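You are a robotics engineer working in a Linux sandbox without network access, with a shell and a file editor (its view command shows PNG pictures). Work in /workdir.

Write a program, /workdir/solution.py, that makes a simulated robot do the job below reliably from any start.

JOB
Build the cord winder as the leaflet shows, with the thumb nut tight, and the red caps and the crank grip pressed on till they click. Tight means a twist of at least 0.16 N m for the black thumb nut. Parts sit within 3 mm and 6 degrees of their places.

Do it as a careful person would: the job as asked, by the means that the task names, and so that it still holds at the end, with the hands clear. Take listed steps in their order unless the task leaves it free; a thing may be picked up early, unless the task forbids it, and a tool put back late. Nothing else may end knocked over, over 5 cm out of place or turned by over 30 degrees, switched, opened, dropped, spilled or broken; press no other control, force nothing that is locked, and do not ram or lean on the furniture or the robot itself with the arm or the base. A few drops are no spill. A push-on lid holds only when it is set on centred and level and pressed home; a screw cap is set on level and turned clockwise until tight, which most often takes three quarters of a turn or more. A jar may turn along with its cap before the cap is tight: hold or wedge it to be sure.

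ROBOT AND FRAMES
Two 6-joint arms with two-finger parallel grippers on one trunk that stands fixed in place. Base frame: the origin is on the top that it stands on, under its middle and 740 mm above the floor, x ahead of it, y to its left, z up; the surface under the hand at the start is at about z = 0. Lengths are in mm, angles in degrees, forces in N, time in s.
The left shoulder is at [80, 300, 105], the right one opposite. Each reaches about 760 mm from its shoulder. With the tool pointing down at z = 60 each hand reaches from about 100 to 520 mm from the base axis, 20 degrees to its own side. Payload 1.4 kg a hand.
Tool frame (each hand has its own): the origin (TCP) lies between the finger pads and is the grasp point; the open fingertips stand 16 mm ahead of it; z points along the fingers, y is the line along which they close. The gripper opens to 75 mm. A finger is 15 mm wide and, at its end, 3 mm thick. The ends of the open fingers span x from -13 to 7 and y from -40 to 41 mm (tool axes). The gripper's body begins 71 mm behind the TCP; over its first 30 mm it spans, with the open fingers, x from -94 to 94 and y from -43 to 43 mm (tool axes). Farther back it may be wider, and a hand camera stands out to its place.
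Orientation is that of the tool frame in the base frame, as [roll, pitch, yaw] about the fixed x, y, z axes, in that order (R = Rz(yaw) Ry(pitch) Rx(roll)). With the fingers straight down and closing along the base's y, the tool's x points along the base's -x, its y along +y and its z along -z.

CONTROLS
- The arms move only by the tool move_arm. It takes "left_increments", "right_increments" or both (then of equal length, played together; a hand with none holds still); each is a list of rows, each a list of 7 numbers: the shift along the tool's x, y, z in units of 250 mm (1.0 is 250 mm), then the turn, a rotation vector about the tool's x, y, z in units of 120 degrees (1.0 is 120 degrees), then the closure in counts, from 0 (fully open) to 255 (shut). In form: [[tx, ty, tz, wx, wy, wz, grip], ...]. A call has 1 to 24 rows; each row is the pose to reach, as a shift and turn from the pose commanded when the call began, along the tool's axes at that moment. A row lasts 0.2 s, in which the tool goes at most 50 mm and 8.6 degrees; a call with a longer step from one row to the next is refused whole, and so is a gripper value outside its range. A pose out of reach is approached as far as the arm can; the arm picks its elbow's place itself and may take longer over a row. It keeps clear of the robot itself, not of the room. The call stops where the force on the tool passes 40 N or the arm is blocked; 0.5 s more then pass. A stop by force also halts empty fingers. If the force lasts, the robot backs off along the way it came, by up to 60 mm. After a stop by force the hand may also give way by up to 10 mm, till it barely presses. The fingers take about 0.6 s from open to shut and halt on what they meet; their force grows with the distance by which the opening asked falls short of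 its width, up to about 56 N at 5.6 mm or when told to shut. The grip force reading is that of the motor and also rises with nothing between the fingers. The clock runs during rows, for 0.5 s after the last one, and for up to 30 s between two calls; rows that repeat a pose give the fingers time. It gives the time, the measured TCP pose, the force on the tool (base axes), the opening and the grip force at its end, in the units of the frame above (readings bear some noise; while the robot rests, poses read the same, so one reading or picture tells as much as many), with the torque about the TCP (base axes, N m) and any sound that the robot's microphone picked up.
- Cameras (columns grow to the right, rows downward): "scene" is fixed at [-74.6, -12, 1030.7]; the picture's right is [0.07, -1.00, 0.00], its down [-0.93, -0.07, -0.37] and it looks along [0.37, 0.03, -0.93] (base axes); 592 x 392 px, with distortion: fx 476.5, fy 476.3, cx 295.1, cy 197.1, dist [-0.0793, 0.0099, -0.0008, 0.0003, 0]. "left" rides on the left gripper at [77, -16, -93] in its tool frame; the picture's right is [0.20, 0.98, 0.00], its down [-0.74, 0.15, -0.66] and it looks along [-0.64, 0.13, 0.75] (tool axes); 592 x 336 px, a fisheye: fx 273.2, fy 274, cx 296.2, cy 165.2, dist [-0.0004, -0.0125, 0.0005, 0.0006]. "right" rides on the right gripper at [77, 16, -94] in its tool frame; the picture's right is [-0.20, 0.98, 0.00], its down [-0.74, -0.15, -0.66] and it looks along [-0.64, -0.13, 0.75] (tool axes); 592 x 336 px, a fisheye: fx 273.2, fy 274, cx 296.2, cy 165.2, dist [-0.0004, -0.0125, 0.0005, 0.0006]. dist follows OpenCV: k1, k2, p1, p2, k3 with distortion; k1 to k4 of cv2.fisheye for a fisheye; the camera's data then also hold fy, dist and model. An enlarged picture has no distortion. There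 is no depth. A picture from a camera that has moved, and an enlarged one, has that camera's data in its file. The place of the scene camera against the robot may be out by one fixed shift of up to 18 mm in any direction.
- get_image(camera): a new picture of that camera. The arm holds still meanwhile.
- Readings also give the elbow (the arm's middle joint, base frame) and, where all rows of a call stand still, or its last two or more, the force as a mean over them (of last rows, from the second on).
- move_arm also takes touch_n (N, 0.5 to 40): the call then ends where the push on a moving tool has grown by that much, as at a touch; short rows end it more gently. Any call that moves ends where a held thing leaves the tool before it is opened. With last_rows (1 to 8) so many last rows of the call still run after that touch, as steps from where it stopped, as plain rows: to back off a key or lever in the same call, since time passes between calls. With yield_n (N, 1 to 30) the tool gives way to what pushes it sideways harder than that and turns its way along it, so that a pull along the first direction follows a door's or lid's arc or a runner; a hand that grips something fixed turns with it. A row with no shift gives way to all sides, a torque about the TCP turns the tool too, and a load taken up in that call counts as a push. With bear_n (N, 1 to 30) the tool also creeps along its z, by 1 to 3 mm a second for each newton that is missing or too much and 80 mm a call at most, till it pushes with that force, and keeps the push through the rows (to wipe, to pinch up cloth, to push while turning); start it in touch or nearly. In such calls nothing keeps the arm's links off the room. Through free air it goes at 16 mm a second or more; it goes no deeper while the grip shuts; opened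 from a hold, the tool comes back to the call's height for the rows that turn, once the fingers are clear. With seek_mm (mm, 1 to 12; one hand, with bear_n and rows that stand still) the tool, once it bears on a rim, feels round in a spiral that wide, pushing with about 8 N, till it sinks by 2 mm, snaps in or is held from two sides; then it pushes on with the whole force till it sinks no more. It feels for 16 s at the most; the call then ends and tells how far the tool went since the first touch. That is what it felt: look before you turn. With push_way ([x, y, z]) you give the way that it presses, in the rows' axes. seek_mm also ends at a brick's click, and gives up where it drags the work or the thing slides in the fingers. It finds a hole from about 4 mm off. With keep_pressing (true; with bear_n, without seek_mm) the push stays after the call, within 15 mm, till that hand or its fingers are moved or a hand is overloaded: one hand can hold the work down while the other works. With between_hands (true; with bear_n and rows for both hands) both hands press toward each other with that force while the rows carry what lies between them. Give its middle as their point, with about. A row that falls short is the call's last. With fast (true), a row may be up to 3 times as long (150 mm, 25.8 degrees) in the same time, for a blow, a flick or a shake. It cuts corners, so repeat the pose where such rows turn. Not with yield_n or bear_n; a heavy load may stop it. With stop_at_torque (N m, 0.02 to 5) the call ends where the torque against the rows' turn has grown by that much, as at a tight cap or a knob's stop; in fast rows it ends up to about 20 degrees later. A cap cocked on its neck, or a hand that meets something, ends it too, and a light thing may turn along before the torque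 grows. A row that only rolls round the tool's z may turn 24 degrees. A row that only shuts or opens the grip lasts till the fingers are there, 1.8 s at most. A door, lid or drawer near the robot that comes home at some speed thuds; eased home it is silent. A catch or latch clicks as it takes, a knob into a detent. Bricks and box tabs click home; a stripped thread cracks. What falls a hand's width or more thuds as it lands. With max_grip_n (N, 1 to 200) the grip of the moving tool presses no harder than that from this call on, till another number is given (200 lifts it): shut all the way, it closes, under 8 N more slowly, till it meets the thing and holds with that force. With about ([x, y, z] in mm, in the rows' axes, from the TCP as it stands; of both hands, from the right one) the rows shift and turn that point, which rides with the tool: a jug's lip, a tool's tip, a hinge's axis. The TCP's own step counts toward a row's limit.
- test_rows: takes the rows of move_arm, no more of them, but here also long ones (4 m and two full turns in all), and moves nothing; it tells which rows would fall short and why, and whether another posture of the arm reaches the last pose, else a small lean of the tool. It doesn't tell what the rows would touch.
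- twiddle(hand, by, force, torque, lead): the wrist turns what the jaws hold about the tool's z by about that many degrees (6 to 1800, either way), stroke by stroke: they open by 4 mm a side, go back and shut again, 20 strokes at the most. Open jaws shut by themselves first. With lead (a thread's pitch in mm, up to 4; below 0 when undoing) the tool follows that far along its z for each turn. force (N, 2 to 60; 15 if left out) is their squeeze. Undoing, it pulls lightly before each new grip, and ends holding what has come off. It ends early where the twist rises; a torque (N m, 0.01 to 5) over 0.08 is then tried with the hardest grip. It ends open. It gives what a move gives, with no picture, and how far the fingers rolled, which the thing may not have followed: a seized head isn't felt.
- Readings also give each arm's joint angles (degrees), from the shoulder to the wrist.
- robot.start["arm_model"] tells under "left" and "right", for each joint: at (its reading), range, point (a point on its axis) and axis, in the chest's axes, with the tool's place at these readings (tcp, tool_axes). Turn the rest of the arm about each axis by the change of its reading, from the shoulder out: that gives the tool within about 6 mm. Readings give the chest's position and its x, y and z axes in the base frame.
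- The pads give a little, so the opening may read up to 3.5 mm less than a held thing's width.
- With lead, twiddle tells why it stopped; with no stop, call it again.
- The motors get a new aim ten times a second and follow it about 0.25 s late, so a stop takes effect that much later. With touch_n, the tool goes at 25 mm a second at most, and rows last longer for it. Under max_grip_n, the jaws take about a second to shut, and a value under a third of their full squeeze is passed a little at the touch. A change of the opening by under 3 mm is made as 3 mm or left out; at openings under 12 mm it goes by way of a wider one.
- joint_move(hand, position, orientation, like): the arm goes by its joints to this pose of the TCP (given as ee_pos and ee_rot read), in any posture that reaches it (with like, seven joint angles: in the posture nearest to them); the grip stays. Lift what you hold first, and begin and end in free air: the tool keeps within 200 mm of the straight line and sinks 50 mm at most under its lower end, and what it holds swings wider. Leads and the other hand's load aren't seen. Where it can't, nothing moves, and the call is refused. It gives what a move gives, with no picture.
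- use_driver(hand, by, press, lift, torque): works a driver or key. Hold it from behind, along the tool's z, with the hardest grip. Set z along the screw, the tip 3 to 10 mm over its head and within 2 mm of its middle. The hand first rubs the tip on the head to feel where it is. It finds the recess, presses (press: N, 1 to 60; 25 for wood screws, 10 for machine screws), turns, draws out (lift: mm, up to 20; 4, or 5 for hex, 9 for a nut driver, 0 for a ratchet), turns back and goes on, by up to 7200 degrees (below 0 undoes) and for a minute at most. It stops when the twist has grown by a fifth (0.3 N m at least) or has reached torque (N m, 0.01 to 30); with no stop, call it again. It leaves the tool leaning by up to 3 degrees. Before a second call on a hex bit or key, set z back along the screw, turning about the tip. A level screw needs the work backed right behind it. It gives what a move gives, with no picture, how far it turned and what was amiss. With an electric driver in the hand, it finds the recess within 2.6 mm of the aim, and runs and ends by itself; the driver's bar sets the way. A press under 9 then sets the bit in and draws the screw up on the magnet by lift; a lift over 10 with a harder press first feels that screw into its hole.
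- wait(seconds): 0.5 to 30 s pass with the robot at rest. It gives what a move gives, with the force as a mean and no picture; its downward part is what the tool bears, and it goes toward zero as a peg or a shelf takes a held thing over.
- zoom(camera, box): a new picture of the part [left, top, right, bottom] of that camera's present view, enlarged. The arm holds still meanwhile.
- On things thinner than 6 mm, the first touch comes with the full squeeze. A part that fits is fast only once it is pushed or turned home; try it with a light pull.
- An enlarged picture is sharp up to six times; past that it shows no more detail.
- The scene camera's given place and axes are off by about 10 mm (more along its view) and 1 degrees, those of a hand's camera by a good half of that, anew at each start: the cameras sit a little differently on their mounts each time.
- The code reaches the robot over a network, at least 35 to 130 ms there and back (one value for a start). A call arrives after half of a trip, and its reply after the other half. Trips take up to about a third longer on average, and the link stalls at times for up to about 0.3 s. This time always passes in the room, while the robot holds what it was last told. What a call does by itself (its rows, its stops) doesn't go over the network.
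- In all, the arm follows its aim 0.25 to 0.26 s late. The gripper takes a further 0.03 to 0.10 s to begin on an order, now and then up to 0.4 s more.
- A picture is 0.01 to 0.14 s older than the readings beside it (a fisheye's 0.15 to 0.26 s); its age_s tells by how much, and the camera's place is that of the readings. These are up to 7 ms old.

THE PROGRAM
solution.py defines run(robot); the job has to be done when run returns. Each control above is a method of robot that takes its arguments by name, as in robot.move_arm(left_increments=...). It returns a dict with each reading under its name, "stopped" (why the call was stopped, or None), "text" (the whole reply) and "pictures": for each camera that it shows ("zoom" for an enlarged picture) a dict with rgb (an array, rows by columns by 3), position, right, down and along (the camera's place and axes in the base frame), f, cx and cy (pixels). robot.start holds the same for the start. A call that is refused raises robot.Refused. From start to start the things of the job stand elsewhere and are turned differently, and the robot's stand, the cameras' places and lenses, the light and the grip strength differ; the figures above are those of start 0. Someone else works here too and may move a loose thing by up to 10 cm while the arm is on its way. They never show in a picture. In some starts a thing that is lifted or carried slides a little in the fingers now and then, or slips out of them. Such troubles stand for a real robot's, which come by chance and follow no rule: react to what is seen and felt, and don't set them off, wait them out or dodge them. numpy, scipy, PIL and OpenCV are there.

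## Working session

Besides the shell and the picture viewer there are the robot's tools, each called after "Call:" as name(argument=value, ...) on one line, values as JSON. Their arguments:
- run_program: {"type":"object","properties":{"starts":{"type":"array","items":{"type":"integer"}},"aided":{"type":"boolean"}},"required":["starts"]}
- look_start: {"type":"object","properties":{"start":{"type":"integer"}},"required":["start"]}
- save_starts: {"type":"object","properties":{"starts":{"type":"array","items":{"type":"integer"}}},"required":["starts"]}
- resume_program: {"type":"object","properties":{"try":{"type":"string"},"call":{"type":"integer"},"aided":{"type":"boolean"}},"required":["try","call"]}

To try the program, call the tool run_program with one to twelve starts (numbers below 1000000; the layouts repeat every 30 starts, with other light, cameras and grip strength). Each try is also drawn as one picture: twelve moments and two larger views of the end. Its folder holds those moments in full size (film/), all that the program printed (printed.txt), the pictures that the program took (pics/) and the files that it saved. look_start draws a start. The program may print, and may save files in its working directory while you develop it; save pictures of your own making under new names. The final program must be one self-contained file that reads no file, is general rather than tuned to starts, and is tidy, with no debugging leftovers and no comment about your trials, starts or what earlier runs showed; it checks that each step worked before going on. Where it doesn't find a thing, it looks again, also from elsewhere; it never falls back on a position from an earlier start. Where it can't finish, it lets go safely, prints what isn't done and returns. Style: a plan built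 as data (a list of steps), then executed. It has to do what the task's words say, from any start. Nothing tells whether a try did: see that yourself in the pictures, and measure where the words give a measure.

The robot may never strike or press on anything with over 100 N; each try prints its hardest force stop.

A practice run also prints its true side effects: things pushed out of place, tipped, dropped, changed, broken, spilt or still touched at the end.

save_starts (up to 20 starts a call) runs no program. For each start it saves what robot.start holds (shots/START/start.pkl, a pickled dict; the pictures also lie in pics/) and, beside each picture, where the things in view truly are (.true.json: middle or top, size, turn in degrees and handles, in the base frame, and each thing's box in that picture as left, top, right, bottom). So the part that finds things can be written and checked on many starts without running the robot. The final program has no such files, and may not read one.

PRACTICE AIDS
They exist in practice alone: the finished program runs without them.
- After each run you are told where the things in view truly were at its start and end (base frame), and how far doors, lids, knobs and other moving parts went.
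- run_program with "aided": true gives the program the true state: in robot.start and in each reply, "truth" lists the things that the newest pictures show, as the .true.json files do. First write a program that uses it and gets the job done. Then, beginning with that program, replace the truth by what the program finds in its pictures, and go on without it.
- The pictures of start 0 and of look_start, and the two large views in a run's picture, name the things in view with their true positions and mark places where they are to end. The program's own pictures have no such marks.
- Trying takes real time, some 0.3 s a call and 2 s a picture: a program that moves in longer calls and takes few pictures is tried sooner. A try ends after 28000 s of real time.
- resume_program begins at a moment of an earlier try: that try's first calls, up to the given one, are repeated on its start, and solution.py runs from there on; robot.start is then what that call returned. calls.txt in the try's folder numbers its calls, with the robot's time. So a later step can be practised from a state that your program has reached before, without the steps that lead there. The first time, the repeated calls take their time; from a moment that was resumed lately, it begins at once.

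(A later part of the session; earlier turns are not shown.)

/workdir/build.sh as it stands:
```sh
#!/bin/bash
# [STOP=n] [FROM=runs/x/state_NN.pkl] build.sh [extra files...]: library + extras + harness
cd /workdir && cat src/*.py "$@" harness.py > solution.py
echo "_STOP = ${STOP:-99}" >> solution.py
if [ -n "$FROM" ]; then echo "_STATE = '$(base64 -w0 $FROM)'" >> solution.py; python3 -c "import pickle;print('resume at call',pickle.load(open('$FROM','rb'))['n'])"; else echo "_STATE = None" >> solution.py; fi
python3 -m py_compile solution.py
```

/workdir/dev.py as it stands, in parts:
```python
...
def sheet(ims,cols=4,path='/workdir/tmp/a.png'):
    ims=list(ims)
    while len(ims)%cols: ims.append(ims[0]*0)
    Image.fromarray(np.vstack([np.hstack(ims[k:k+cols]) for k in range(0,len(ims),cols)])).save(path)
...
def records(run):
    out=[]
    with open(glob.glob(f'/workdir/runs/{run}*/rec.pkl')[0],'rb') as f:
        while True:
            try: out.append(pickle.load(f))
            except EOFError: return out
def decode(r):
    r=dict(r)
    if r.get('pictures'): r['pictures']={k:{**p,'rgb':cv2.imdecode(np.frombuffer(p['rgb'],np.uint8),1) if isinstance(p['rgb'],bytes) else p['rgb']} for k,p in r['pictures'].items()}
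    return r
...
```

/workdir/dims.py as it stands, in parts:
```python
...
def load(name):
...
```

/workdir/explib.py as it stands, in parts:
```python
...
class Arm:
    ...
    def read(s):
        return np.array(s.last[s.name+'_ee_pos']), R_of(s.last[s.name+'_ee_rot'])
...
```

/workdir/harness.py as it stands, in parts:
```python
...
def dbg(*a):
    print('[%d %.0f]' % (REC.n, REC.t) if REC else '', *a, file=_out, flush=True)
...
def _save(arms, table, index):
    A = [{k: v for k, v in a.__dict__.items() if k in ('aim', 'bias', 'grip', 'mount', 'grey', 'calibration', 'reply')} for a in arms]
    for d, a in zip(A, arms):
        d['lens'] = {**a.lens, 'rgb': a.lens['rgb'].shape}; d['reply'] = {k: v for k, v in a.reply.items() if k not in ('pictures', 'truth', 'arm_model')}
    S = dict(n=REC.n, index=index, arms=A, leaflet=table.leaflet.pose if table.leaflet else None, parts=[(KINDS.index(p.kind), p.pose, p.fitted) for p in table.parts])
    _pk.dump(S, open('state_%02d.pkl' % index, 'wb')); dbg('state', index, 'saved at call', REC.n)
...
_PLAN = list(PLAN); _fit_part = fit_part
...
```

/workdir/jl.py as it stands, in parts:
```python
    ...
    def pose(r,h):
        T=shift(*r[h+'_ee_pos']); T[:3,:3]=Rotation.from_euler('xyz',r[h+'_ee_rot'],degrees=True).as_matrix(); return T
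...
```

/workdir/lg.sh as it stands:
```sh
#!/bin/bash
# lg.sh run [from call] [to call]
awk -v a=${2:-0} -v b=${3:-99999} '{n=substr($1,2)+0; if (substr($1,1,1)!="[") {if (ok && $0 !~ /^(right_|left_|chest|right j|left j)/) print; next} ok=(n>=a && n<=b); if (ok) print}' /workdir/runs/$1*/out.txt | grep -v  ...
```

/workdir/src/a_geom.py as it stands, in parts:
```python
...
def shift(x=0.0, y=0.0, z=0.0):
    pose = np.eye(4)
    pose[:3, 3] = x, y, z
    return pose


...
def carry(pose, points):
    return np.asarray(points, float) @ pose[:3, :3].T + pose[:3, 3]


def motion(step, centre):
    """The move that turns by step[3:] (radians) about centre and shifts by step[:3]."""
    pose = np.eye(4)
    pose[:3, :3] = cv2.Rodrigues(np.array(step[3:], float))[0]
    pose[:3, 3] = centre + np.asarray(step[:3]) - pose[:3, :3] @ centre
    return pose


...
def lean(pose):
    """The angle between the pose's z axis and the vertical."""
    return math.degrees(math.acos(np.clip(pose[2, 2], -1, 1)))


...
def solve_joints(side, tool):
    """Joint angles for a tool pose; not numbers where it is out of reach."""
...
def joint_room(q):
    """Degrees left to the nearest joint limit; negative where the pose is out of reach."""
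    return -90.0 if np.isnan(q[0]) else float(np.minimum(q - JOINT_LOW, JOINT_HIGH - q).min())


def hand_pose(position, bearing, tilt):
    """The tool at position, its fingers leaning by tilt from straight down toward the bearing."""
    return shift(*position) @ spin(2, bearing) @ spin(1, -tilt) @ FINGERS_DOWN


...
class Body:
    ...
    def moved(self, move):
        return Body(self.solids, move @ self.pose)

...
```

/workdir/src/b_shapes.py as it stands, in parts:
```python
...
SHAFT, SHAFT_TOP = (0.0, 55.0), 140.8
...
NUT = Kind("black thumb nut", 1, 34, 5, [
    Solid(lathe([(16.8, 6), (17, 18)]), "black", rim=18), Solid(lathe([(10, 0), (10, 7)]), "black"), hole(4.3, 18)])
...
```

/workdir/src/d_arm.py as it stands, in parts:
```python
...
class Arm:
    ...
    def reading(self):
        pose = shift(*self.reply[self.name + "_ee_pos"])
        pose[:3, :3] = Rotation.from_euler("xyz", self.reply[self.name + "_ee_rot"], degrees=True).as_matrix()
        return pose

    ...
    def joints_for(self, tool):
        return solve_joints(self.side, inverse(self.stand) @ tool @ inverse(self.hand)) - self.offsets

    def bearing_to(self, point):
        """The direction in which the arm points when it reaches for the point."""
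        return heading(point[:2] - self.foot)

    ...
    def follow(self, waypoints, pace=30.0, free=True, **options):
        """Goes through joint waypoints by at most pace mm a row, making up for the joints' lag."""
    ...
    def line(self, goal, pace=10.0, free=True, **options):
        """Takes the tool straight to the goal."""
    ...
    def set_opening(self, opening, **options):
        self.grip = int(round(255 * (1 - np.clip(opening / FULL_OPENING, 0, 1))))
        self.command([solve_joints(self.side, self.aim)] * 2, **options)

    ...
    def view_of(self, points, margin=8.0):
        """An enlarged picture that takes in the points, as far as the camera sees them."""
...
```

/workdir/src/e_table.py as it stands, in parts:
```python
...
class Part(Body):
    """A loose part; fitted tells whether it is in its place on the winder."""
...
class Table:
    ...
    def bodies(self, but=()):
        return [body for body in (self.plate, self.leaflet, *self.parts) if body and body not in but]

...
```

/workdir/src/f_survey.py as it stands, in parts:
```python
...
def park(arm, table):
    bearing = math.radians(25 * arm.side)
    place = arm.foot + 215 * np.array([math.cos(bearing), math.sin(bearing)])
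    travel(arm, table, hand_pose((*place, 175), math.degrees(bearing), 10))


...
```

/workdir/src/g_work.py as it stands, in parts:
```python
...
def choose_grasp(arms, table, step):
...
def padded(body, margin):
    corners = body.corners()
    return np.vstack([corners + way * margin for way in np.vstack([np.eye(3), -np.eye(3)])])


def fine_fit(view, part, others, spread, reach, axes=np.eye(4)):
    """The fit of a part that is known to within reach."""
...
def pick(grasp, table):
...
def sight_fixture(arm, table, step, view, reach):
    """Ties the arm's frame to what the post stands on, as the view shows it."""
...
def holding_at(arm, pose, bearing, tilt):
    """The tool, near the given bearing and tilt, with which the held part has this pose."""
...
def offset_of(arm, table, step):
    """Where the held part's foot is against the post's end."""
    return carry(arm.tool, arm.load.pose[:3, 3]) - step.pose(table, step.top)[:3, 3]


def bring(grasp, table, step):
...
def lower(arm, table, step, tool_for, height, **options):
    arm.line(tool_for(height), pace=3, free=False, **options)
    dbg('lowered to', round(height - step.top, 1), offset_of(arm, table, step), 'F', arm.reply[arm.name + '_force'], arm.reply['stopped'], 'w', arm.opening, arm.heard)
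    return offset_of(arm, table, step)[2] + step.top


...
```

```bash
cd /workdir && python3 - <<'E'
exec(open('dev.py').read())
R=records('014')
for n in range(199,208):
    name,kw,r=R[n-168]
    print(n,name,r.get('stopped'),[k for k in r.keys()] if n==199 else '')
    print('   ',r['text'][:330].replace('\n',' | '))
E
python3 jl.py 014 runs/012_start0/state_04.pkl 197 230
```

```text
199 move_arm None ['stopped', 'text', 't', 'left_ee_pos', 'left_ee_rot', 'left_force', 'left_mean force', 'left_torque', 'left_width', 'left_grip_force', 'left_joint angles', 'left_elbow', 'right_ee_pos', 'right_ee_rot', 'right_force', 'right_mean force', 'right_torque', 'right_width', 'right_grip_force', 'right_joint angles', 'right_elbow', "left joints allow a turn about the tool's z of", 'chest position', 'chest axes', 'pictures']
    t: 213.3 | left_ee_pos: [269.3, 401.9, 175.7] | left_ee_rot: [179.7, 13.1, -159.2] | left_force: [-0.3, -0.2, -0.3] | left_mean force: [-0.42, -0.17, -0.32] | left_torque: [-0.03, 0.01, -0.04] | left_width: 43.5 | left_grip_force: 0.0 | left_joint angles: [-25.6, -9.8, 0.0, 101.1, 75.7, 89.2, -4.7] | left_elbow: [37.0, 289.1, 365.0] | right_ee_pos:
200 move_arm None 
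    t: 216.3 | left_ee_pos: [208.3, 225.9, 86.9] | left_ee_rot: [178.1, 24.0, 120.4] | left_force: [1.5, 0.4, 1.3] | left_torque: [0.0, 0.02, 0.07] | left_width: 43.5 | left_grip_force: 0.1 | left_joint angles: [22.4, -36.7, 0.0, 138.4, 57.7, 77.4, -34.5] | left_elbow: [-67.1, 353.1, 317.2] | right_ee_pos: [255.8, -386.8, 172.8] | right_ee_rot: [178.1,
201 zoom None 
    1.50 times; it has an f, cx and cy of its own
202 move_arm None 
    t: 217.9 | left_ee_pos: [216.5, 216.8, 50.6] | left_ee_rot: [178.3, 23.7, 120.2] | left_force: [1.0, 0.9, 1.1] | left_torque: [-0.03, 0.07, -0.03] | left_width: 43.5 | left_grip_force: 0.2 | left_joint angles: [24.3, -32.9, 0.0, 145.1, 47.1, 77.9, -32.9] | left_elbow: [-51.9, 351.1, 327.1] | right_ee_pos: [255.8, -386.8, 172.8] | right_ee_rot: [178
203 zoom None 
    1.41 times; it has an f, cx and cy of its own
204 move_arm None 
    t: 219.0 | left_ee_pos: [217.3, 215.1, 44.6] | left_ee_rot: [178.3, 23.7, 120.3] | left_force: [0.1, 0.3, 1.1] | left_torque: [0.01, 0.02, -0.04] | left_width: 43.5 | left_grip_force: 0.0 | left_joint angles: [24.8, -32.1, 0.0, 146.2, 45.3, 78.1, -32.5] | left_elbow: [-48.8, 350.1, 329.0] | left hand out of reach, approached as far as the arm can
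205 move_arm None 
    t: 219.8 | left_ee_pos: [217.3, 215.1, 44.6] | left_ee_rot: [178.3, 23.7, 120.3] | left_force: [0.2, 1.1, 1.6] | left_torque: [0.01, 0.04, -0.03] | left_width: 43.5 | left_grip_force: 0.0 | left_joint angles: [24.8, -32.1, 0.0, 146.2, 45.3, 78.1, -32.5] | left_elbow: [-48.8, 350.1, 329.0] | left hand out of reach, approached as far as the arm can
206 move_arm None 
    t: 220.5 | left_ee_pos: [217.3, 215.1, 44.6] | left_ee_rot: [178.3, 23.7, 120.3] | left_force: [-0.3, 0.9, 1.0] | left_torque: [0.0, 0.03, -0.05] | left_width: 43.5 | left_grip_force: 0.1 | left_joint angles: [24.8, -32.1, 0.0, 146.2, 45.3, 78.1, -32.5] | left_elbow: [-48.8, 350.1, 329.0] | left hand out of reach, approached as far as the arm can
207 move_arm None 
    t: 221.7 | left_ee_pos: [217.4, 215.4, 44.4] | left_ee_rot: [178.3, 23.5, 120.2] | left_force: [0.4, 0.0, 2.5] | left_mean force: [0.2, 0.7, 2.21] | left_torque: [0.03, 0.12, 0.02] | left_width: 28.9 | left_grip_force: 55.9 | left_joint angles: [24.8, -32.0, 0.0, 146.2, 45.3, 78.2, -32.5] | left_elbow: [-48.8, 350.1, 329.0] | right_ee_pos: [255.8, 
198 r 15 dcmd -71.8 -31.5  35.4  7.59 -0.05  1.05 | dq -71.6 -31.0  34.9  7.53  0.25  1.15 | cmd-q -0.20  0.03  0.01  0.14 -0.18 -0.30 | q [-25 -10 102  79  88   1]
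200 l 12 dcmd  47.0 -27.5  39.3 -18.9 -12.5 -31.6 | dq  48.0 -26.9  37.3 -17.9 -11.9 -29.8 | cmd-q -0.53 -0.11  0.93 -0.88 -0.45 -1.22 | q [ 22 -37 138  58  77 -35]
202 l 5 dcmd  2.46  4.34  6.38 -10.3  1.34  2.79 | dq  1.99  3.91  6.66 -10.6  0.63  1.63 | cmd-q -0.06  0.31  0.65 -0.59  0.25 -0.06 | q [ 24 -33 145  47  78 -33]
204 l 3 dcmd  1.08  1.96  2.70 -4.91  0.32  1.08 | dq  0.47  0.65  1.11 -1.88  0.20  0.55 | cmd-q  0.55  1.62  2.25 -3.62  0.37  0.47 | q [ 25 -32 146  45  78 -32]
205 l 2 dcmd  0.23  0.46  0.60 -0.60 -0.11  0.20 | dq  0.00  0.00  0.00  0.00  0.00  0.00 | cmd-q  0.78  2.08  2.85 -4.22  0.27  0.67 | q [ 25 -32 146  45  78 -32]
206 l 2 dcmd  0.09  0.46  0.60 -0.60  0.02  0.08 | dq  0.00  0.00  0.00  0.00  0.00  0.00 | cmd-q  0.87  2.55  3.45 -4.82  0.29  0.75 | q [ 25 -32 146  45  78 -32]
207 l 2 dcmd  0.00  0.00  0.00  0.00  0.00  0.00 | dq -0.01  0.20 -0.08  0.07  0.07 -0.14 | cmd-q  0.87  2.34  3.53 -4.89  0.22  0.89 | q [ 25 -32 146  45  78 -33]
208 l 6 dcmd -0.81 -2.18 -7.44  9.48 -0.28 -1.01 | dq -0.68 -0.46 -6.11  8.15 -0.01 -0.70 | cmd-q  0.74  0.62  2.21 -3.56 -0.05  0.58 | q [ 24 -32 140  54  78 -33]
210 l 17 dcmd  24.2  55.4 -80.8  22.4  9.54  28.4 | dq  24.8  57.1 -84.0  23.2  9.72  28.7 | cmd-q  0.11 -1.08  5.41 -4.42 -0.23  0.31 | q [49 25 56 77 88 -5]
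213 l 4 dcmd -0.10 -2.97  7.70 -6.03 -0.64 -0.20 | dq -0.07 -2.22  7.68 -5.25 -0.07  0.02 | cmd-q  0.08 -1.84  5.44 -5.20 -0.80  0.09 | q [49 22 64 71 88 -4]
215 l 2 dcmd  0.44 -0.34 -0.03 -0.04  1.74  2.88 | dq  0.15 -0.61  0.56 -0.51  0.98  2.18 | cmd-q  0.37 -1.57  4.86 -4.73 -0.04  0.79 | q [49 22 64 71 89 -2]
217 l 2 dcmd  0.26 -0.80  0.87 -0.60  0.11  0.28 | dq  0.20 -0.76  0.51 -0.26  0.08  0.47 | cmd-q  0.43 -1.61  5.21 -5.07 -0.00  0.60 | q [49 21 65 71 89 -2]
219 l 2 dcmd  0.16 -0.53  0.68 -0.46  0.23 -0.00 | dq  0.46 -0.55  0.84 -0.51  0.62  0.06 | cmd-q  0.13 -1.58  5.05 -5.02 -0.39  0.54 | q [50 21 66 70 90 -2]
221 l 4 dcmd -0.34 -0.89  3.02 -2.37 -0.57  0.04 | dq -0.28 -1.26  3.72 -2.75 -0.36  0.11 | cmd-q  0.07 -1.21  4.35 -4.65 -0.60  0.47 | q [49 19 69 67 89 -2]
222 l 4 dcmd  0.18 -0.37  1.91 -1.54  0.35 -0.10 | dq  0.09 -0.38  1.92 -1.55  0.20 -0.01 | cmd-q  0.16 -1.20  4.35 -4.64 -0.45  0.39 | q [49 19 71 66 89 -2]
223 l 24 dcmd  0.04 -1.05  16.3 -14.9 -0.07  0.06 | dq  0.07 -2.40  17.8 -16.4  0.34  0.17 | cmd-q  0.13  0.14  2.89 -3.14 -0.86  0.27 | q [50 17 89 50 90 -2]
224 l 3 dcmd  0.00  0.12  1.11 -1.13 -0.01  0.01 | dq -0.05 -0.03  1.24 -1.31 -0.08  0.05 | cmd-q  0.18  0.28  2.76 -2.96 -0.79  0.23 | q [49 16 90 48 90 -1]
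226 l 2 dcmd  0.00 -0.00  0.00 -0.00  0.00 -0.00 | dq  0.05 -0.31 -0.06  0.36  0.08 -0.04 | cmd-q  0.13  0.59  2.82 -3.32 -0.87  0.28 | q [50 16 90 49 90 -2]
227 l 13 dcmd -0.13  4.38 -29.5  25.3 -0.13 -0.17 | dq -0.02  4.81 -31.3  25.5 -0.12 -0.19 | cmd-q  0.02  0.16  4.54 -3.49 -0.88  0.29 | q [50 21 59 74 90 -2]
229 l 2 dcmd  0.00  0.00  0.00  0.00  0.00  0.00 | dq -0.03  0.04 -0.08  0.04 -0.11 -0.03 | cmd-q  0.05  0.12  4.62 -3.53 -0.76  0.32 | q [49 21 59 74 89 -2]
230 l 11 dcmd -45.3 -36.8  66.4 -28.4 -1.19 -3.05 | dq -45.5 -37.4  67.3 -27.8 -1.89 -3.03 | cmd-q  0.28  0.75  3.73 -4.10 -0.06  0.30 | q [  4 -16 126  46  88  -5]
```

```bash
cd /workdir && python3 - <<'E'
exec(open('dev.py').read())
R=records('014')
name,kw,r=R[204-168]
print(r['text']); print({k:v for k,v in r.items() if k not in('text',)})
print(kw)
print(pickle.load(open('shots/0/start.pkl','rb'))['arm_model']['left'])
import glob
for d in sorted(glob.glob('runs/*/rec.pkl')):
    try:
        RR=records(d.split('/')[1])
    except Exception as e: continue
    for n,x in enumerate(RR):
        try:
            if 'out of reach' in x[2].get('text','') or x[0]=='test_rows': print(d,n,x[0],x[2].get('left_joint angles'),x[2].get('right_joint angles'),[l for l in x[2]['text'].split('\n') if 'reach' in l])
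        except Exception: pass
E
grep -l test_rows runs/*/solution.py
```

```text
t: 219.0
left_ee_pos: [217.3, 215.1, 44.6]
left_ee_rot: [178.3, 23.7, 120.3]
left_force: [0.1, 0.3, 1.1]
left_torque: [0.01, 0.02, -0.04]
left_width: 43.5
left_grip_force: 0.0
left_joint angles: [24.8, -32.1, 0.0, 146.2, 45.3, 78.1, -32.5]
left_elbow: [-48.8, 350.1, 329.0]
left hand out of reach, approached as far as the arm can: row 2 (row 2: the arm would meet the robot's body; short by 11.0 mm and 0.0 degrees)
right_ee_pos: [255.8, -386.8, 172.8]
right_ee_rot: [178.1, 9.1, 153.2]
right_force: [1.8, 0.1, 1.3]
right_torque: [-0.05, 0.01, -0.04]
right_width: 37.7
right_grip_force: 0.0
right_joint angles: [-25.4, -10.4, 0.0, 102.2, 79.0, 88.3, 1.3]
right_elbow: [35.1, -288.1, 365.0]
left joints allow a turn about the tool's z of: [90.0, 0.0]
chest position: [-0.1, 0.1, 105.0]
chest axes: [[1.0, 0.0, 0.0], [0.0, 1.0, 0.0], [0.0, 0.0, 1.0]]
{'stopped': None, 't': 219.0, 'left_ee_pos': [217.3, 215.1, 44.6], 'left_ee_rot': [178.3, 23.7, 120.3], 'left_force': [0.1, 0.3, 1.1], 'left_torque': [0.01, 0.02, -0.04], 'left_width': 43.5, 'left_grip_force': 0.0, 'left_joint angles': [24.8, -32.1, 0.0, 146.2, 45.3, 78.1, -32.5], 'left_elbow': [-48.8, 350.1, 329.0], 'left hand out of reach, approached as far as the arm can': "row 2 (row 2: the arm would meet the robot's body; short by 11.0 mm and 0.0 degrees)", 'right_ee_pos': [255.8, -386.8, 172.8], 'right_ee_rot': [178.1, 9.1, 153.2], 'right_force': [1.8, 0.1, 1.3], 'right_torque': [-0.05, 0.01, -0.04], 'right_width': 37.7, 'right_grip_force': 0.0, 'right_joint angles': [-25.4, -10.4, 0.0, 102.2, 79.0, 88.3, 1.3], 'right_elbow': [35.1, -288.1, 365.0], "left joints allow a turn about the tool's z of": [90.0, 0.0], 'chest position': [-0.1, 0.1, 105.0], 'chest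 axes': [[1.0, 0.0, 0.0], [0.0, 1.0, 0.0], [0.0, 0.0, 1.0]], 'pictures': {}}
{'left_increments': [[0.0024248817460805583, -0.0011143976799703524, 0.03218490006429923, 0.0001257484880327388, -0.0002180070151388784, -0.00013911882655124328, 109], [0.005877153045421039, -0.003212091594230742, 0.06381003067777272, 0.0002541602794227361, -0.0004504379595981928, -0.0002817951941884837, 109], [0.005877153045421039, -0.003212091594230742, 0.06381003067777272, 0.0002541602794227361, -0.0004504379595981928, -0.0002817951941884837, 109]]}
{'at': [0.5, 25.37, 0.0, 76.11, 79.22, 89.63, 0.53], 'range': [[-148.0, 173.0], [-88.0, 118.0], [0.0, 0.0], [2.0, 175.0], [-88.0, 88.0], [2.0, 178.0], [-118.0, 118.0]], 'point': [[60.0, 300.0, -40.9], [80.0, 299.8, 0.0], [80.0, 299.8, 0.0], [193.1, 298.8, 238.6], [445.1, 296.6, 248.6], [483.7, 296.3, 174.1], [443.8, 296.5, 139.3]], 'axis': [[0.0, 0.0, -1.0], [0.0086, 1.0, 0.0], [0.0, 0.0, 0.0], [0.0086, 1.0, 0.0], [0.0086, 1.0, 0.0], [0.9999, -0.0086, -0.0123], [0.0124, 0.0063, 0.9999]], 'slides': [False, False, False, False, False, False, False], 'tcp': [398.2, 295.6, 8.9], 'tool_axes': [[-0.9999, -0.0005, 0.0124], [-0.0006, 1.0, -0.0063], [-0.0124, -0.0063, -0.9999]]}
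runs/014_start0/rec.pkl 36 move_arm [24.8, -32.1, 0.0, 146.2, 45.3, 78.1, -32.5] [-25.4, -10.4, 0.0, 102.2, 79.0, 88.3, 1.3] ["left hand out of reach, approached as far as the arm can: row 2 (row 2: the arm would meet the robot's body; short by 11.0 mm and 0.0 degrees)"]
runs/014_start0/rec.pkl 37 move_arm [24.8, -32.1, 0.0, 146.2, 45.3, 78.1, -32.5] [-25.4, -10.4, 0.0, 102.2, 79.0, 88.3, 1.3] ["left hand out of reach, approached as far as the arm can: row 1 (row 1: the arm would meet the robot's body; short by 4.0 mm and 1.0 degrees)"]
runs/014_start0/rec.pkl 38 move_arm [24.8, -32.1, 0.0, 146.2, 45.3, 78.1, -32.5] [-25.4, -10.4, 0.0, 102.2, 79.0, 88.3, 1.3] ["left hand out of reach, approached as far as the arm can: row 1 (row 1: the arm would meet the robot's body; short by 4.0 mm and 0.0 degrees)"]
```

```bash
cd /workdir && python3 jl.py 012 - 58 135 | cut -c1-175
```

```text
58 r 4 dcmd -22.3  4.06 -7.56 -5.06  1.01 -2.63 | dq -21.9  3.30 -6.88 -3.91  0.58 -2.53 | cmd-q -0.32  0.32 -0.38 -0.65  0.19 -0.42 | q [-25 -10 102  79  88   1]
59 r 2 dcmd  0.00  0.00  0.00  0.00  0.00  0.00 | dq -0.18  0.02  0.05 -0.17 -0.01 -0.08 | cmd-q -0.13  0.30 -0.44 -0.48  0.20 -0.33 | q [-26 -10 102  79  88   1]
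60 r 8 dcmd  29.6  24.0 -0.94 -33.2 -1.37 -0.55 | dq  29.4  23.8 -0.96 -33.7 -0.98 -0.74 | cmd-q  0.09  0.52 -0.42 -0.07 -0.19 -0.15 | q [  4  14 101  45  87   0]
62 r 5 dcmd  0.35  3.97  2.72 -5.68  0.55  0.88 | dq  0.34  3.95  1.90 -5.48  0.14  0.70 | cmd-q  0.10  0.54  0.40 -0.26  0.22  0.03 | q [  4  18 103  40  87   1]
64 r 3 dcmd  0.02  2.08  0.80 -2.82 -0.01 -0.35 | dq  0.31  1.91  1.02 -2.93  0.07 -0.09 | cmd-q -0.19  0.72  0.17 -0.15  0.13 -0.23 | q [  4  20 104  37  87   1]
65 r 2 dcmd -0.21  0.08 -0.80  0.53 -0.09  0.08 | dq -0.27  0.22 -0.01  0.19 -0.06 -0.16 | cmd-q -0.14  0.57 -0.62  0.18  0.11  0.00 | q [  4  20 104  37  87   1]
66 r 2 dcmd  0.17 -0.36 -0.02 -0.24  0.08  0.17 | dq  0.12  0.04 -0.27  0.02  0.04  0.12 | cmd-q -0.09  0.18 -0.37 -0.07  0.14  0.06 | q [  4  20 104  37  87   1]
67 r 2 dcmd  0.00  0.00  0.00  0.00  0.00  0.00 | dq  0.01  0.05 -0.07  0.12 -0.03 -0.08 | cmd-q -0.11  0.12 -0.31 -0.19  0.17  0.14 | q [  4  20 104  37  87   1]
68 r 5 dcmd -0.01 -1.93 -3.95  5.91 -0.10 -0.22 | dq -0.03 -0.99 -3.56  5.25  0.01  0.07 | cmd-q -0.08 -0.81 -0.70  0.47  0.06 -0.15 | q [  4  19 100  43  87   1]
70 r 11 dcmd  22.1 -13.8 -1.71  16.9 -0.81 -0.87 | dq  22.0 -14.0 -2.59  17.1 -0.54 -0.74 | cmd-q  0.02 -0.66  0.18  0.28 -0.20 -0.28 | q [26  5 97 60 87  0]
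73 r 4 dcmd  0.12 -0.30  4.00 -4.69  0.41  0.51 | dq  0.12 -0.20  3.36 -3.57  0.04  0.12 | cmd-q  0.02 -0.76  0.82 -0.84  0.17  0.12 | q [ 26   5 101  56  87   0]
75 r 5 dcmd  0.04  0.19  1.87 -1.98  0.27  0.01 | dq  0.02 -0.01  1.94 -2.14  0.11  0.02 | cmd-q  0.04 -0.56  0.75 -0.68  0.33  0.10 | q [ 26   5 103  54  87   0]
76 r 4 dcmd  0.01  0.29  1.25 -1.36 -0.12  0.01 | dq -0.08 -0.01  1.94 -2.12 -0.12 -0.07 | cmd-q  0.12 -0.26  0.06  0.08  0.34  0.18 | q [ 26   5 105  52  87   0]
77 r 13 dcmd  0.08  1.49  5.77 -6.75  0.07  0.09 | dq  0.11  0.69  5.69 -6.59  0.17  0.20 | cmd-q  0.09  0.54  0.14 -0.09  0.24  0.07 | q [ 26   6 110  45  87   0]
79 r 2 dcmd  0.00  0.00 -0.00  0.00  0.00  0.00 | dq  0.02 -0.01  0.01  0.00 -0.03 -0.08 | cmd-q  0.07  0.55  0.14 -0.09  0.27  0.14 | q [ 26   6 110  45  87   0]
80 r 9 dcmd -0.21 -1.51 -13.6  14.6 -0.15 -0.25 | dq -0.17 -1.11 -12.8  14.1 -0.12 -0.07 | cmd-q  0.03  0.14 -0.65  0.38  0.23 -0.04 | q [26  5 98 59 87  0]
82 r 2 dcmd -0.00  0.00 -0.00 -0.00  0.00 -0.00 | dq -0.06  0.01 -0.12  0.11  0.01  0.04 | cmd-q  0.09  0.13 -0.52  0.27  0.22 -0.07 | q [26  5 97 59 87  0]
83 r 9 dcmd -31.2  14.6 -1.79 -12.9  0.47  0.28 | dq -30.6  14.2 -1.84 -13.3  0.90  0.56 | cmd-q -0.47  0.48 -0.47  0.65 -0.21 -0.36 | q [-4 19 96 46 88  1]
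85 r 5 dcmd  0.26  3.88  1.25 -5.01 -0.07  0.27 | dq -0.10  4.07  0.73 -3.70 -0.21  0.00 | cmd-q -0.11  0.30  0.04 -0.67 -0.06 -0.10 | q [-4 23 96 42 88  1]
87 r 3 dcmd -0.06  1.89  0.73 -2.92  0.08 -0.13 | dq -0.10  1.90  0.04 -2.94 -0.02 -0.10 | cmd-q -0.06  0.30  0.73 -0.65  0.04 -0.13 | q [-5 25 96 40 88  1]
88 r 2 dcmd  0.07 -0.47  0.11 -0.16  0.03  0.11 | dq  0.02 -0.02  0.01 -0.19  0.01  0.02 | cmd-q -0.02 -0.16  0.84 -0.63  0.06 -0.05 | q [-5 25 96 39 88  1]
89 r 2 dcmd -0.01  0.02  0.11  0.01 -0.01 -0.02 | dq  0.03 -0.06  0.32 -0.15  0.01  0.03 | cmd-q -0.05 -0.07  0.63 -0.46  0.03 -0.10 | q [-5 25 97 39 88  1]
90 r 2 dcmd  0.00  0.00  0.00  0.00  0.00  0.00 | dq -0.02  0.01  0.08 -0.09 -0.01 -0.01 | cmd-q -0.04 -0.08  0.54 -0.37  0.04 -0.08 | q [-5 25 97 39 88  1]
91 r 5 dcmd -0.08 -1.78 -4.94  5.79  0.01 -0.03 | dq -0.04 -1.04 -3.85  5.19  0.12  0.06 | cmd-q -0.08 -0.82 -0.55  0.23 -0.06 -0.16 | q [-5 24 93 44 88  1]
93 r 16 dcmd  35.5 -26.1  12.3  16.3  5.98  19.4 | dq  35.4 -26.7  11.9  16.1  5.80  19.3 | cmd-q  0.03 -0.18 -0.08  0.46  0.11 -0.04 | q [ 31  -3 105  60  94  20]
96 r 5 dcmd  0.15  0.83  3.86 -4.55 -0.15 -0.53 | dq -0.01  0.07  3.70 -3.92 -0.16 -0.31 | cmd-q  0.20  0.58  0.07 -0.17  0.12 -0.26 | q [ 31  -3 108  56  93  20]
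98 r 4 dcmd  0.11  0.29  1.70 -1.83  0.37  0.40 | dq  0.25  0.53  1.25 -1.36  0.29  0.09 | cmd-q  0.06  0.34  0.52 -0.64  0.19  0.05 | q [ 31  -2 110  55  94  20]
99 r 3 dcmd -0.13 -0.22  1.27 -1.37 -0.34 -0.06 | dq -0.11  0.08  1.28 -1.39 -0.10 -0.01 | cmd-q  0.03  0.04  0.51 -0.62 -0.05 -0.01 | q [ 31  -2 111  54  94  20]
100 r 13 dcmd  0.12  1.31  5.89 -6.88  0.13  0.07 | dq  0.03  0.84  6.26 -7.23 -0.05  0.02 | cmd-q  0.13  0.51  0.15 -0.27  0.12  0.05 | q [ 31  -1 117  46  94  20]
102 r 2 dcmd  0.00 -0.00  0.00  0.00  0.00  0.00 | dq  0.07  0.41  0.07 -0.04  0.04  0.02 | cmd-q  0.05  0.10  0.07 -0.23  0.08  0.02 | q [ 31  -1 117  46  94  20]
103 r 9 dcmd -0.22 -1.75 -13.8  14.8 -0.07 -0.23 | dq -0.32 -1.49 -12.5  13.5 -0.15 -0.35 | cmd-q  0.16 -0.16 -1.21  1.00  0.16  0.15 | q [ 31  -3 105  60  93  19]
105 r 2 dcmd  0.00  0.00  0.00  0.00  0.00  0.00 | dq  0.14  0.01 -0.08  0.23  0.17  0.05 | cmd-q  0.02 -0.17 -1.13  0.76 -0.01  0.09 | q [ 31  -3 105  60  94  19]
106 r 9 dcmd -38.3  11.3  6.07 -18.0 -6.00 -19.3 | dq -38.3  10.3  4.38 -16.2 -5.88 -19.2 | cmd-q  0.08  0.83  0.56 -1.02 -0.13 -0.05 | q [ -7   8 109  44  88   0]
108 r 5 dcmd  0.23  4.70  2.22 -6.89 -0.03  0.23 | dq  0.31  4.95  2.48 -7.54  0.04  0.10 | cmd-q  0.00  0.58  0.29 -0.37 -0.19  0.08 | q [ -7  13 112  36  88   0]
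110 r 3 dcmd  0.17  2.24  0.77 -2.94  0.02  0.34 | dq  0.22  2.24  0.85 -3.00 -0.10  0.30 | cmd-q -0.04  0.58  0.21 -0.31 -0.07  0.12 | q [ -7  15 112  33  88   1]
111 r 2 dcmd -0.00  0.00  0.00  0.00 -0.00  0.00 | dq  0.04 -0.04  0.07 -0.03 -0.02 -0.05 | cmd-q -0.09  0.61  0.14 -0.28 -0.05  0.17 | q [ -7  15 113  33  88   1]
112 r 5 dcmd  0.03 -2.74 -4.39  6.08  0.02 -0.28 | dq -0.03 -1.40 -3.75  5.35  0.12  0.07 | cmd-q -0.02 -0.73 -0.50  0.46 -0.16 -0.17 | q [ -7  14 109  39  88   1]
114 r 13 dcmd  33.1  -9.9 -7.75  16.6 -1.51 -0.95 | dq  32.9  -9.9 -8.18  16.9 -1.61 -0.90 | cmd-q  0.10 -0.76 -0.07  0.08 -0.05 -0.22 | q [ 26   4 101  56  86   0]
117 r 6 dcmd  0.51  1.47  3.82 -3.59  1.22  0.72 | dq  0.57  0.20  3.48 -2.91  1.12  0.63 | cmd-q  0.04  0.51  0.28 -0.60  0.04 -0.13 | q [ 27   4 104  53  87   0]
119 r 2 dcmd -0.29 -1.95  1.61 -1.91 -0.68 -0.42 | dq -0.25 -0.69  1.46 -1.85 -0.45 -0.42 | cmd-q -0.01 -0.74  0.42 -0.66 -0.19 -0.12 | q [ 26   3 106  51  87   0]
121 r 2 dcmd -0.23 -0.01 -0.57  0.13 -0.02  0.32 | dq -0.12 -0.27  0.04 -0.18 -0.14  0.17 | cmd-q -0.12 -0.49 -0.19 -0.34 -0.07  0.03 | q [ 26   3 106  51  87   0]
123 r 2 dcmd -0.32  0.55 -0.14  0.28 -0.44 -0.27 | dq -0.36  0.05 -0.04 -0.11 -0.42 -0.06 | cmd-q -0.08  0.02 -0.29  0.04 -0.09 -0.18 | q [ 26   3 106  51  86   0]
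125 r 5 dcmd -0.06  0.38  2.00 -1.90  0.26 -0.04 | dq -0.16 -0.01  1.57 -1.75 -0.06 -0.15 | cmd-q  0.02  0.40  0.14 -0.10  0.23 -0.07 | q [ 26   3 107  49  86   0]
126 r 4 dcmd  0.12  0.21  1.26 -1.43  0.08  0.17 | dq  0.22  0.13  0.82 -0.96  0.14  0.11 | cmd-q -0.08  0.48  0.59 -0.58  0.17 -0.01 | q [ 26   3 108  48  86   0]
127 r 3 dcmd -0.11  0.16  0.98 -1.14 -0.16 -0.09 | dq -0.03  0.04  0.39 -0.53 -0.01 -0.03 | cmd-q -0.16  0.59  1.18 -1.19  0.01 -0.08 | q [ 26   3 108  47  86   0]
128 r 3 dcmd  0.04  0.18  0.96 -1.14  0.02  0.05 | dq -0.05 -0.09  0.21 -0.22  0.02  0.05 | cmd-q -0.08  0.86  1.93 -2.11  0.02 -0.07 | q [ 26   3 108  47  86   0]
129 r 3 dcmd  0.05  0.20  0.94 -1.14 -0.01 -0.02 | dq  0.02 -0.91  1.26 -1.34 -0.03 -0.08 | cmd-q -0.05  1.98  1.61 -1.90  0.03 -0.02 | q [ 26   2 110  46  86   0]
130 r 3 dcmd  0.01  0.22  0.92 -1.14  0.04  0.10 | dq  0.07 -0.10  0.38 -0.39 -0.07  0.07 | cmd-q -0.11  2.31  2.15 -2.66  0.15  0.01 | q [ 26   2 110  45  86   0]
131 r 4 dcmd  0.09 -2.50 -2.18  2.46 -0.09 -0.12 | dq -0.11 -0.22  0.00  0.02 -0.10 -0.00 | cmd-q  0.08  0.03 -0.03 -0.23  0.17 -0.10 | q [ 26   2 110  46  86   0]
133 r 2 dcmd -0.00  0.00 -0.00  0.00 -0.00 -0.00 | dq  0.04 -0.01  0.14 -0.43  0.02  0.04 | cmd-q  0.04  0.04 -0.17  0.21  0.15 -0.14 | q [ 26   2 110  45  86   0]
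134 r 5 dcmd -0.24  1.23 -9.02  9.81  0.11 -0.14 | dq -0.10  0.75 -8.01  8.98  0.18 -0.28 | cmd-q -0.09  0.52 -1.18  1.03  0.08  0.00 | q [ 26   2 102  54  86   0]
```

```bash
cd /workdir && python3 - <<'E'
exec(open('dev.py').read())
# least tilt at which the tool reaches the nut's height, against reach
for reach in (280,320,360,400,440,480,520):
    row=[]
    for z in (140,155):
        for t in range(-10,40):
            q=solve_joints(1,hand_pose((60+reach,300,z),0,t))
            if joint_room(q)>0: break
        row.append(t)
        for tt in (15,20,27):
            ok=[b for b in range(-120,121,5) if joint_room(solve_joints(1,hand_pose((60+reach,300,z),b,tt)))>1]
            row.append((ok[0],ok[-1]) if ok else None)
    print(reach,row)
for s in range(10):
    T=json.load(open(f'shots/{s}/pics/000_scene.true.json')) if os.path.exists(f'shots/{s}/pics/000_scene.true.json') else None
    if s==0: print(str(T)[:600])
E
ls shots/0/pics; cat runs/014_start0/calls.txt | tail -3
```

```text
280 [-4, (-100, 100), (-95, 95), (-90, 90), -1, (-90, 90), (-85, 85), (-85, 85)]
320 [-1, (-100, 100), (-90, 90), (-90, 90), 2, (-85, 85), (-85, 85), (-80, 80)]
360 [2, (-90, 90), (-85, 85), (-85, 85), 5, (-75, 75), (-80, 80), (-80, 80)]
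400 [7, (-75, 75), (-75, 75), (-80, 80), 9, (-60, 60), (-70, 70), (-70, 70)]
440 [12, (-50, 50), (-60, 60), (-70, 70), 14, (-30, 30), (-50, 50), (-65, 65)]
480 [18, None, (-35, 35), (-55, 55), 20, None, (-15, 15), (-50, 50)]
520 [25, None, None, (-25, 25), 27, None, None, (-5, 5)]
{'time_s': 0.0, 'things': [{'name': 'orange disc', 'centre': [220.0, 218.0, 16.0], 'size': [150.0, 150.0, 32.0], 'yaw': -95.0, 'tilt': 0, 'foot_top_z': [0.0, 32.0], 'box': [171, 220, 239, 287]}, {'name': 'yellow disc', 'centre': [274.0, -310.0, 14.0], 'size': [150.0, 150.0, 28.0], 'yaw': -92.0, 'tilt': 0, 'foot_top_z': [0.0, 28.0], 'box': [412, 211, 472, 277]}, {'name': 'white ring', 'centre': [504.0, 40.0, 5.0], 'size': [30.0, 30.0, 10.0], 'yaw': -77.0, 'tilt': 0, 'foot_top_z': [0.0, 10.0], 'box': [288, 136, 301, 149]}, {'name': 'white ring', 'centre': [461.0, -28.0, 5.0], 'size': [30.0, 30.0
000_left.json
000_left.png
000_left.true.json
000_right.json
000_right.png
000_right.true.json
000_scene.json
000_scene.png
000_scene.true.json
454 489.0 s move_arm
455 491.0 s move_arm
456 491.0 s zoom
```

```bash
cd /workdir && cat > x3.py <<'E'

def experiment(arms, table):
    for a in arms: a.aim = a.reading(); a.bias = np.zeros(6)
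    step = _PLAN[14]
    grasp = choose_grasp(arms, table, step); arm = grasp.arm
    dbg('STEP', step.name, arm.name, grasp.part.pose[:2, 3], 'tilt', grasp.tilt, 'bearings %.0f %.0f' % (grasp.pick_bearing, grasp.place_bearing))
    for other in arms:
        if other is not arm: park(other, table)
    pick(grasp, table)
    own = arm.bearing_to(np.array(SHAFT))
    grasp.place_bearing = own + 50
    tool_for = bring(grasp, table, step)
    for h in (step.top - 2, step.top - 6, step.top - 10):
        z = lower(arm, table, step, tool_for, h)
        if z > h + 4: break
    arm.view_of(padded(arm.load.moved(arm.tool), 10))
    _save(arms, table, 20)
    axis = np.r_[SHAFT, 0]
    def turned(tool, deg, dz=0): return motion([0, 0, dz, 0, 0, math.radians(deg)], axis) @ tool
    base = tool_for(z)
    for stroke in range(6):
        for part in range(2):
            way = [arm.joints_for(turned(base, -50 * part - 10 * k, -4)) for k in range(1, 6)]
            arm.follow(way, 25, free=False, stop_at_torque=0.3)
            dbg('stroke', stroke, part, offset_of(arm, table, step), 'F', arm.reply[arm.name + '_force'], 'T', arm.reply[arm.name + '_torque'], arm.reply['stopped'], arm.heard, 'w', arm.opening)
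            if arm.reply['stopped']: break
        stopped = arm.reply['stopped']
        z = offset_of(arm, table, step)[2] + step.top
        arm.line(shift(z=z - tool_for(0)[2, 3] * 0) @ turned(tool_for(0), -100) if not stopped else arm.tool, free=False)
        arm.set_opening(NUT.width + 12)
        held, arm.load = arm.load, None
        part = Part(NUT, shift(*SHAFT, z))
        base = holding_at.__call__ and shift(z=z) @ BASE0[0] if BASE0 else None
        if base is None:
            arm.load = held; BASE0.append(tool_for(0)); arm.load = None; base = shift(z=z) @ BASE0[0]
        arm.follow([arm.joints_for(turned(base, -100 + 20 * k)) for k in range(1, 6)], 30)
        view = arm.view_of(padded(part, 15))
        sight_fixture(arm, table, step, view, 1.2)
        fit = fine_fit(view, part, table.bodies([part]), [0.5, 0.5, 4, 1, 1, 0.01], 2.5)
        dbg(' nut', 'z %.2f' % z, 'q %.2f' % fit.quality, carry(fit.move, part.pose[:3, 3]), lean(fit.move))
        if stopped: break
        arm.set_opening(0)
        arm.load = held
BASE0 = []
E
STOP=99 FROM=runs/014_start0/state_14.pkl ./build.sh x3.py
```

```text
resume at call 456
```

Call:
resume_program(try="014_start0", call=456)

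```text
start 0: the program ran to its end; ended at 501 s after 6 calls; force stops 0; side effects: none; picture: runs/015_start0/film.png
truly, at the start (base frame, mm): orange disc middle [220.0, 218.0, 16.0], turned -95.0 degrees; yellow disc middle [274.0, -310.0, 14.0], turned -92.0 degrees; white ring middle [504.0, 40.0, 5.0], turned -77.0 degrees; white ring middle [461.0, -28.0, 5.0], turned -55.0 degrees; blue peg middle [336.0, 276.0, 31.0], turned -78.0 degrees; blue peg middle [398.0, 213.0, 31.0], turned -121.0 degrees; blue peg middle [463.0, 133.0, 31.0], turned -80.0 degrees; blue peg middle [529.0, 298.0, 31.0], turned -121.0 degrees; blue peg middle [468.0, 241.0, 31.0], turned -53.0 degrees; blue peg middle [410.0, 148.0, 31.0], turned -58.0 degrees; grey roller middle [446.0, -265.0, 15.0], turned -83.0 degrees; grey roller middle [469.0, -324.0, 15.0], turned -93.0 degrees; black thumb nut middle [450.0, -116.0, 9.0], turned -111.0 degrees; green crank grip middle [506.0, -93.0, 20.0], turned -108.0 degrees; red cap middle [415.0, -338.0, 8.0], turned -60.0 degrees; red cap middle [530.0, -189.0, 8.0], turned -108.0 degrees
truly, at the end (base frame, mm): orange disc middle [333.0, -5.0, 46.0], turned -93.0 degrees; yellow disc middle [333.0, -5.0, 113.0], turned -87.0 degrees; white ring middle [331.0, -4.0, 132.0], turned -96.0 degrees; blue peg middle [334.0, 47.0, 70.0], turned -122.0 degrees; blue peg middle [288.0, 22.0, 70.0], turned -161.0 degrees; blue peg middle [376.0, -34.0, 69.0], turned -104.0 degrees; blue peg middle [359.0, 51.0, 48.0], turned -149.0 degrees; blue peg middle [309.0, -28.0, 48.0], turned -152.0 degrees; blue peg middle [287.0, -29.0, 69.0], turned -91.0 degrees; grey roller middle [354.0, -145.0, 61.0],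 turned -60.0 degrees; grey roller middle [312.0, -145.0, 61.0], turned -77.0 degrees; black thumb nut middle [450.0, -116.0, 9.0], turned -111.0 degrees; green crank grip middle [506.0, -93.0, 20.0], turned -108.0 degrees; red cap middle [354.0, -145.0, 85.0], turned -25.0 degrees; red cap middle [312.0, -145.0, 85.0], turned -89.0 degrees; leaflet middle [663.0, -41.0, 133.0], turned -91.0 degrees
    pick(grasp, table)
    ~~~~^^^^^^^^^^^^^^
  File "solution.py", line 1314, in pick
    foot = sight_loose(arm, table, part, 5)
  File "solution.py", line 1284, in sight_loose
    raise Trouble(f"the {part.kind.name} isn't where it was")
<run_path>.Trouble: the black thumb nut isn't where it was
```

```bash
cd /workdir && ./lg.sh 015 | head -8; python3 show.py 015 456 470 450
```

```text
[456 0] STEP black thumb nut right [116.52 -56.15] tilt 20 bearings 55 47
[460 499] sight black thumb nut [118.   -52.9   -0.09] [1.48 3.25 0.01] merit 0.24 q 0.50
[462 501] Traceback (most recent call last):
  File "solution.py", line 1558, in run
    if 'experiment' in globals(): experiment(arms, table)
                                  ~~~~~~~~~~^^^^^^^^^^^^^
  File "solution.py", line 1463, in experiment
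    pick(grasp, table)
```

View /workdir/tmp/a.png

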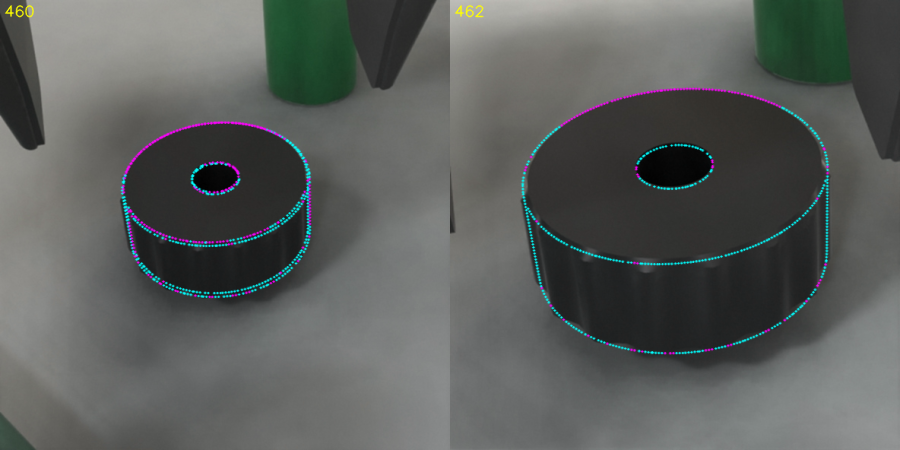

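```bash
cd /workdir && python3 - <<'E'
exec(open('dev.py').read())
R=records('015')
ims=[]
for n in (4,6):
    im=decode(R[n][2])['pictures']['zoom']['rgb'][::-1,::-1]; print(im.shape, R[n][2]['pictures']['zoom']['f'])
    im=np.clip((im/110.)**0.7*255,0,255).astype(np.uint8)
    ims.append(cv2.resize(im,(750,750),interpolation=cv2.INTER_CUBIC))
sheet(ims,2)
T=json.load(open('shots/0/pics/000_scene.true.json'))
for t in T['things']: print(t['name'],t['size'])
E
```

```text
(592, 592, 3) 1159.6
(592, 592, 3) 1509.5
orange disc [150.0, 150.0, 32.0]
yellow disc [150.0, 150.0, 28.0]
white ring [30.0, 30.0, 10.0]
white ring [30.0, 30.0, 10.0]
blue peg [20.0, 20.0, 62.0]
blue peg [20.0, 20.0, 62.0]
blue peg [20.0, 20.0, 62.0]
blue peg [20.0, 20.0, 62.0]
blue peg [20.0, 20.0, 62.0]
blue peg [20.0, 20.0, 62.0]
grey roller [34.0, 34.0, 30.0]
grey roller [34.0, 34.0, 30.0]
black thumb nut [35.0, 35.0, 18.0]
green crank grip [22.0, 22.0, 40.0]
red cap [18.0, 18.0, 16.0]
red cap [18.0, 18.0, 16.0]
```

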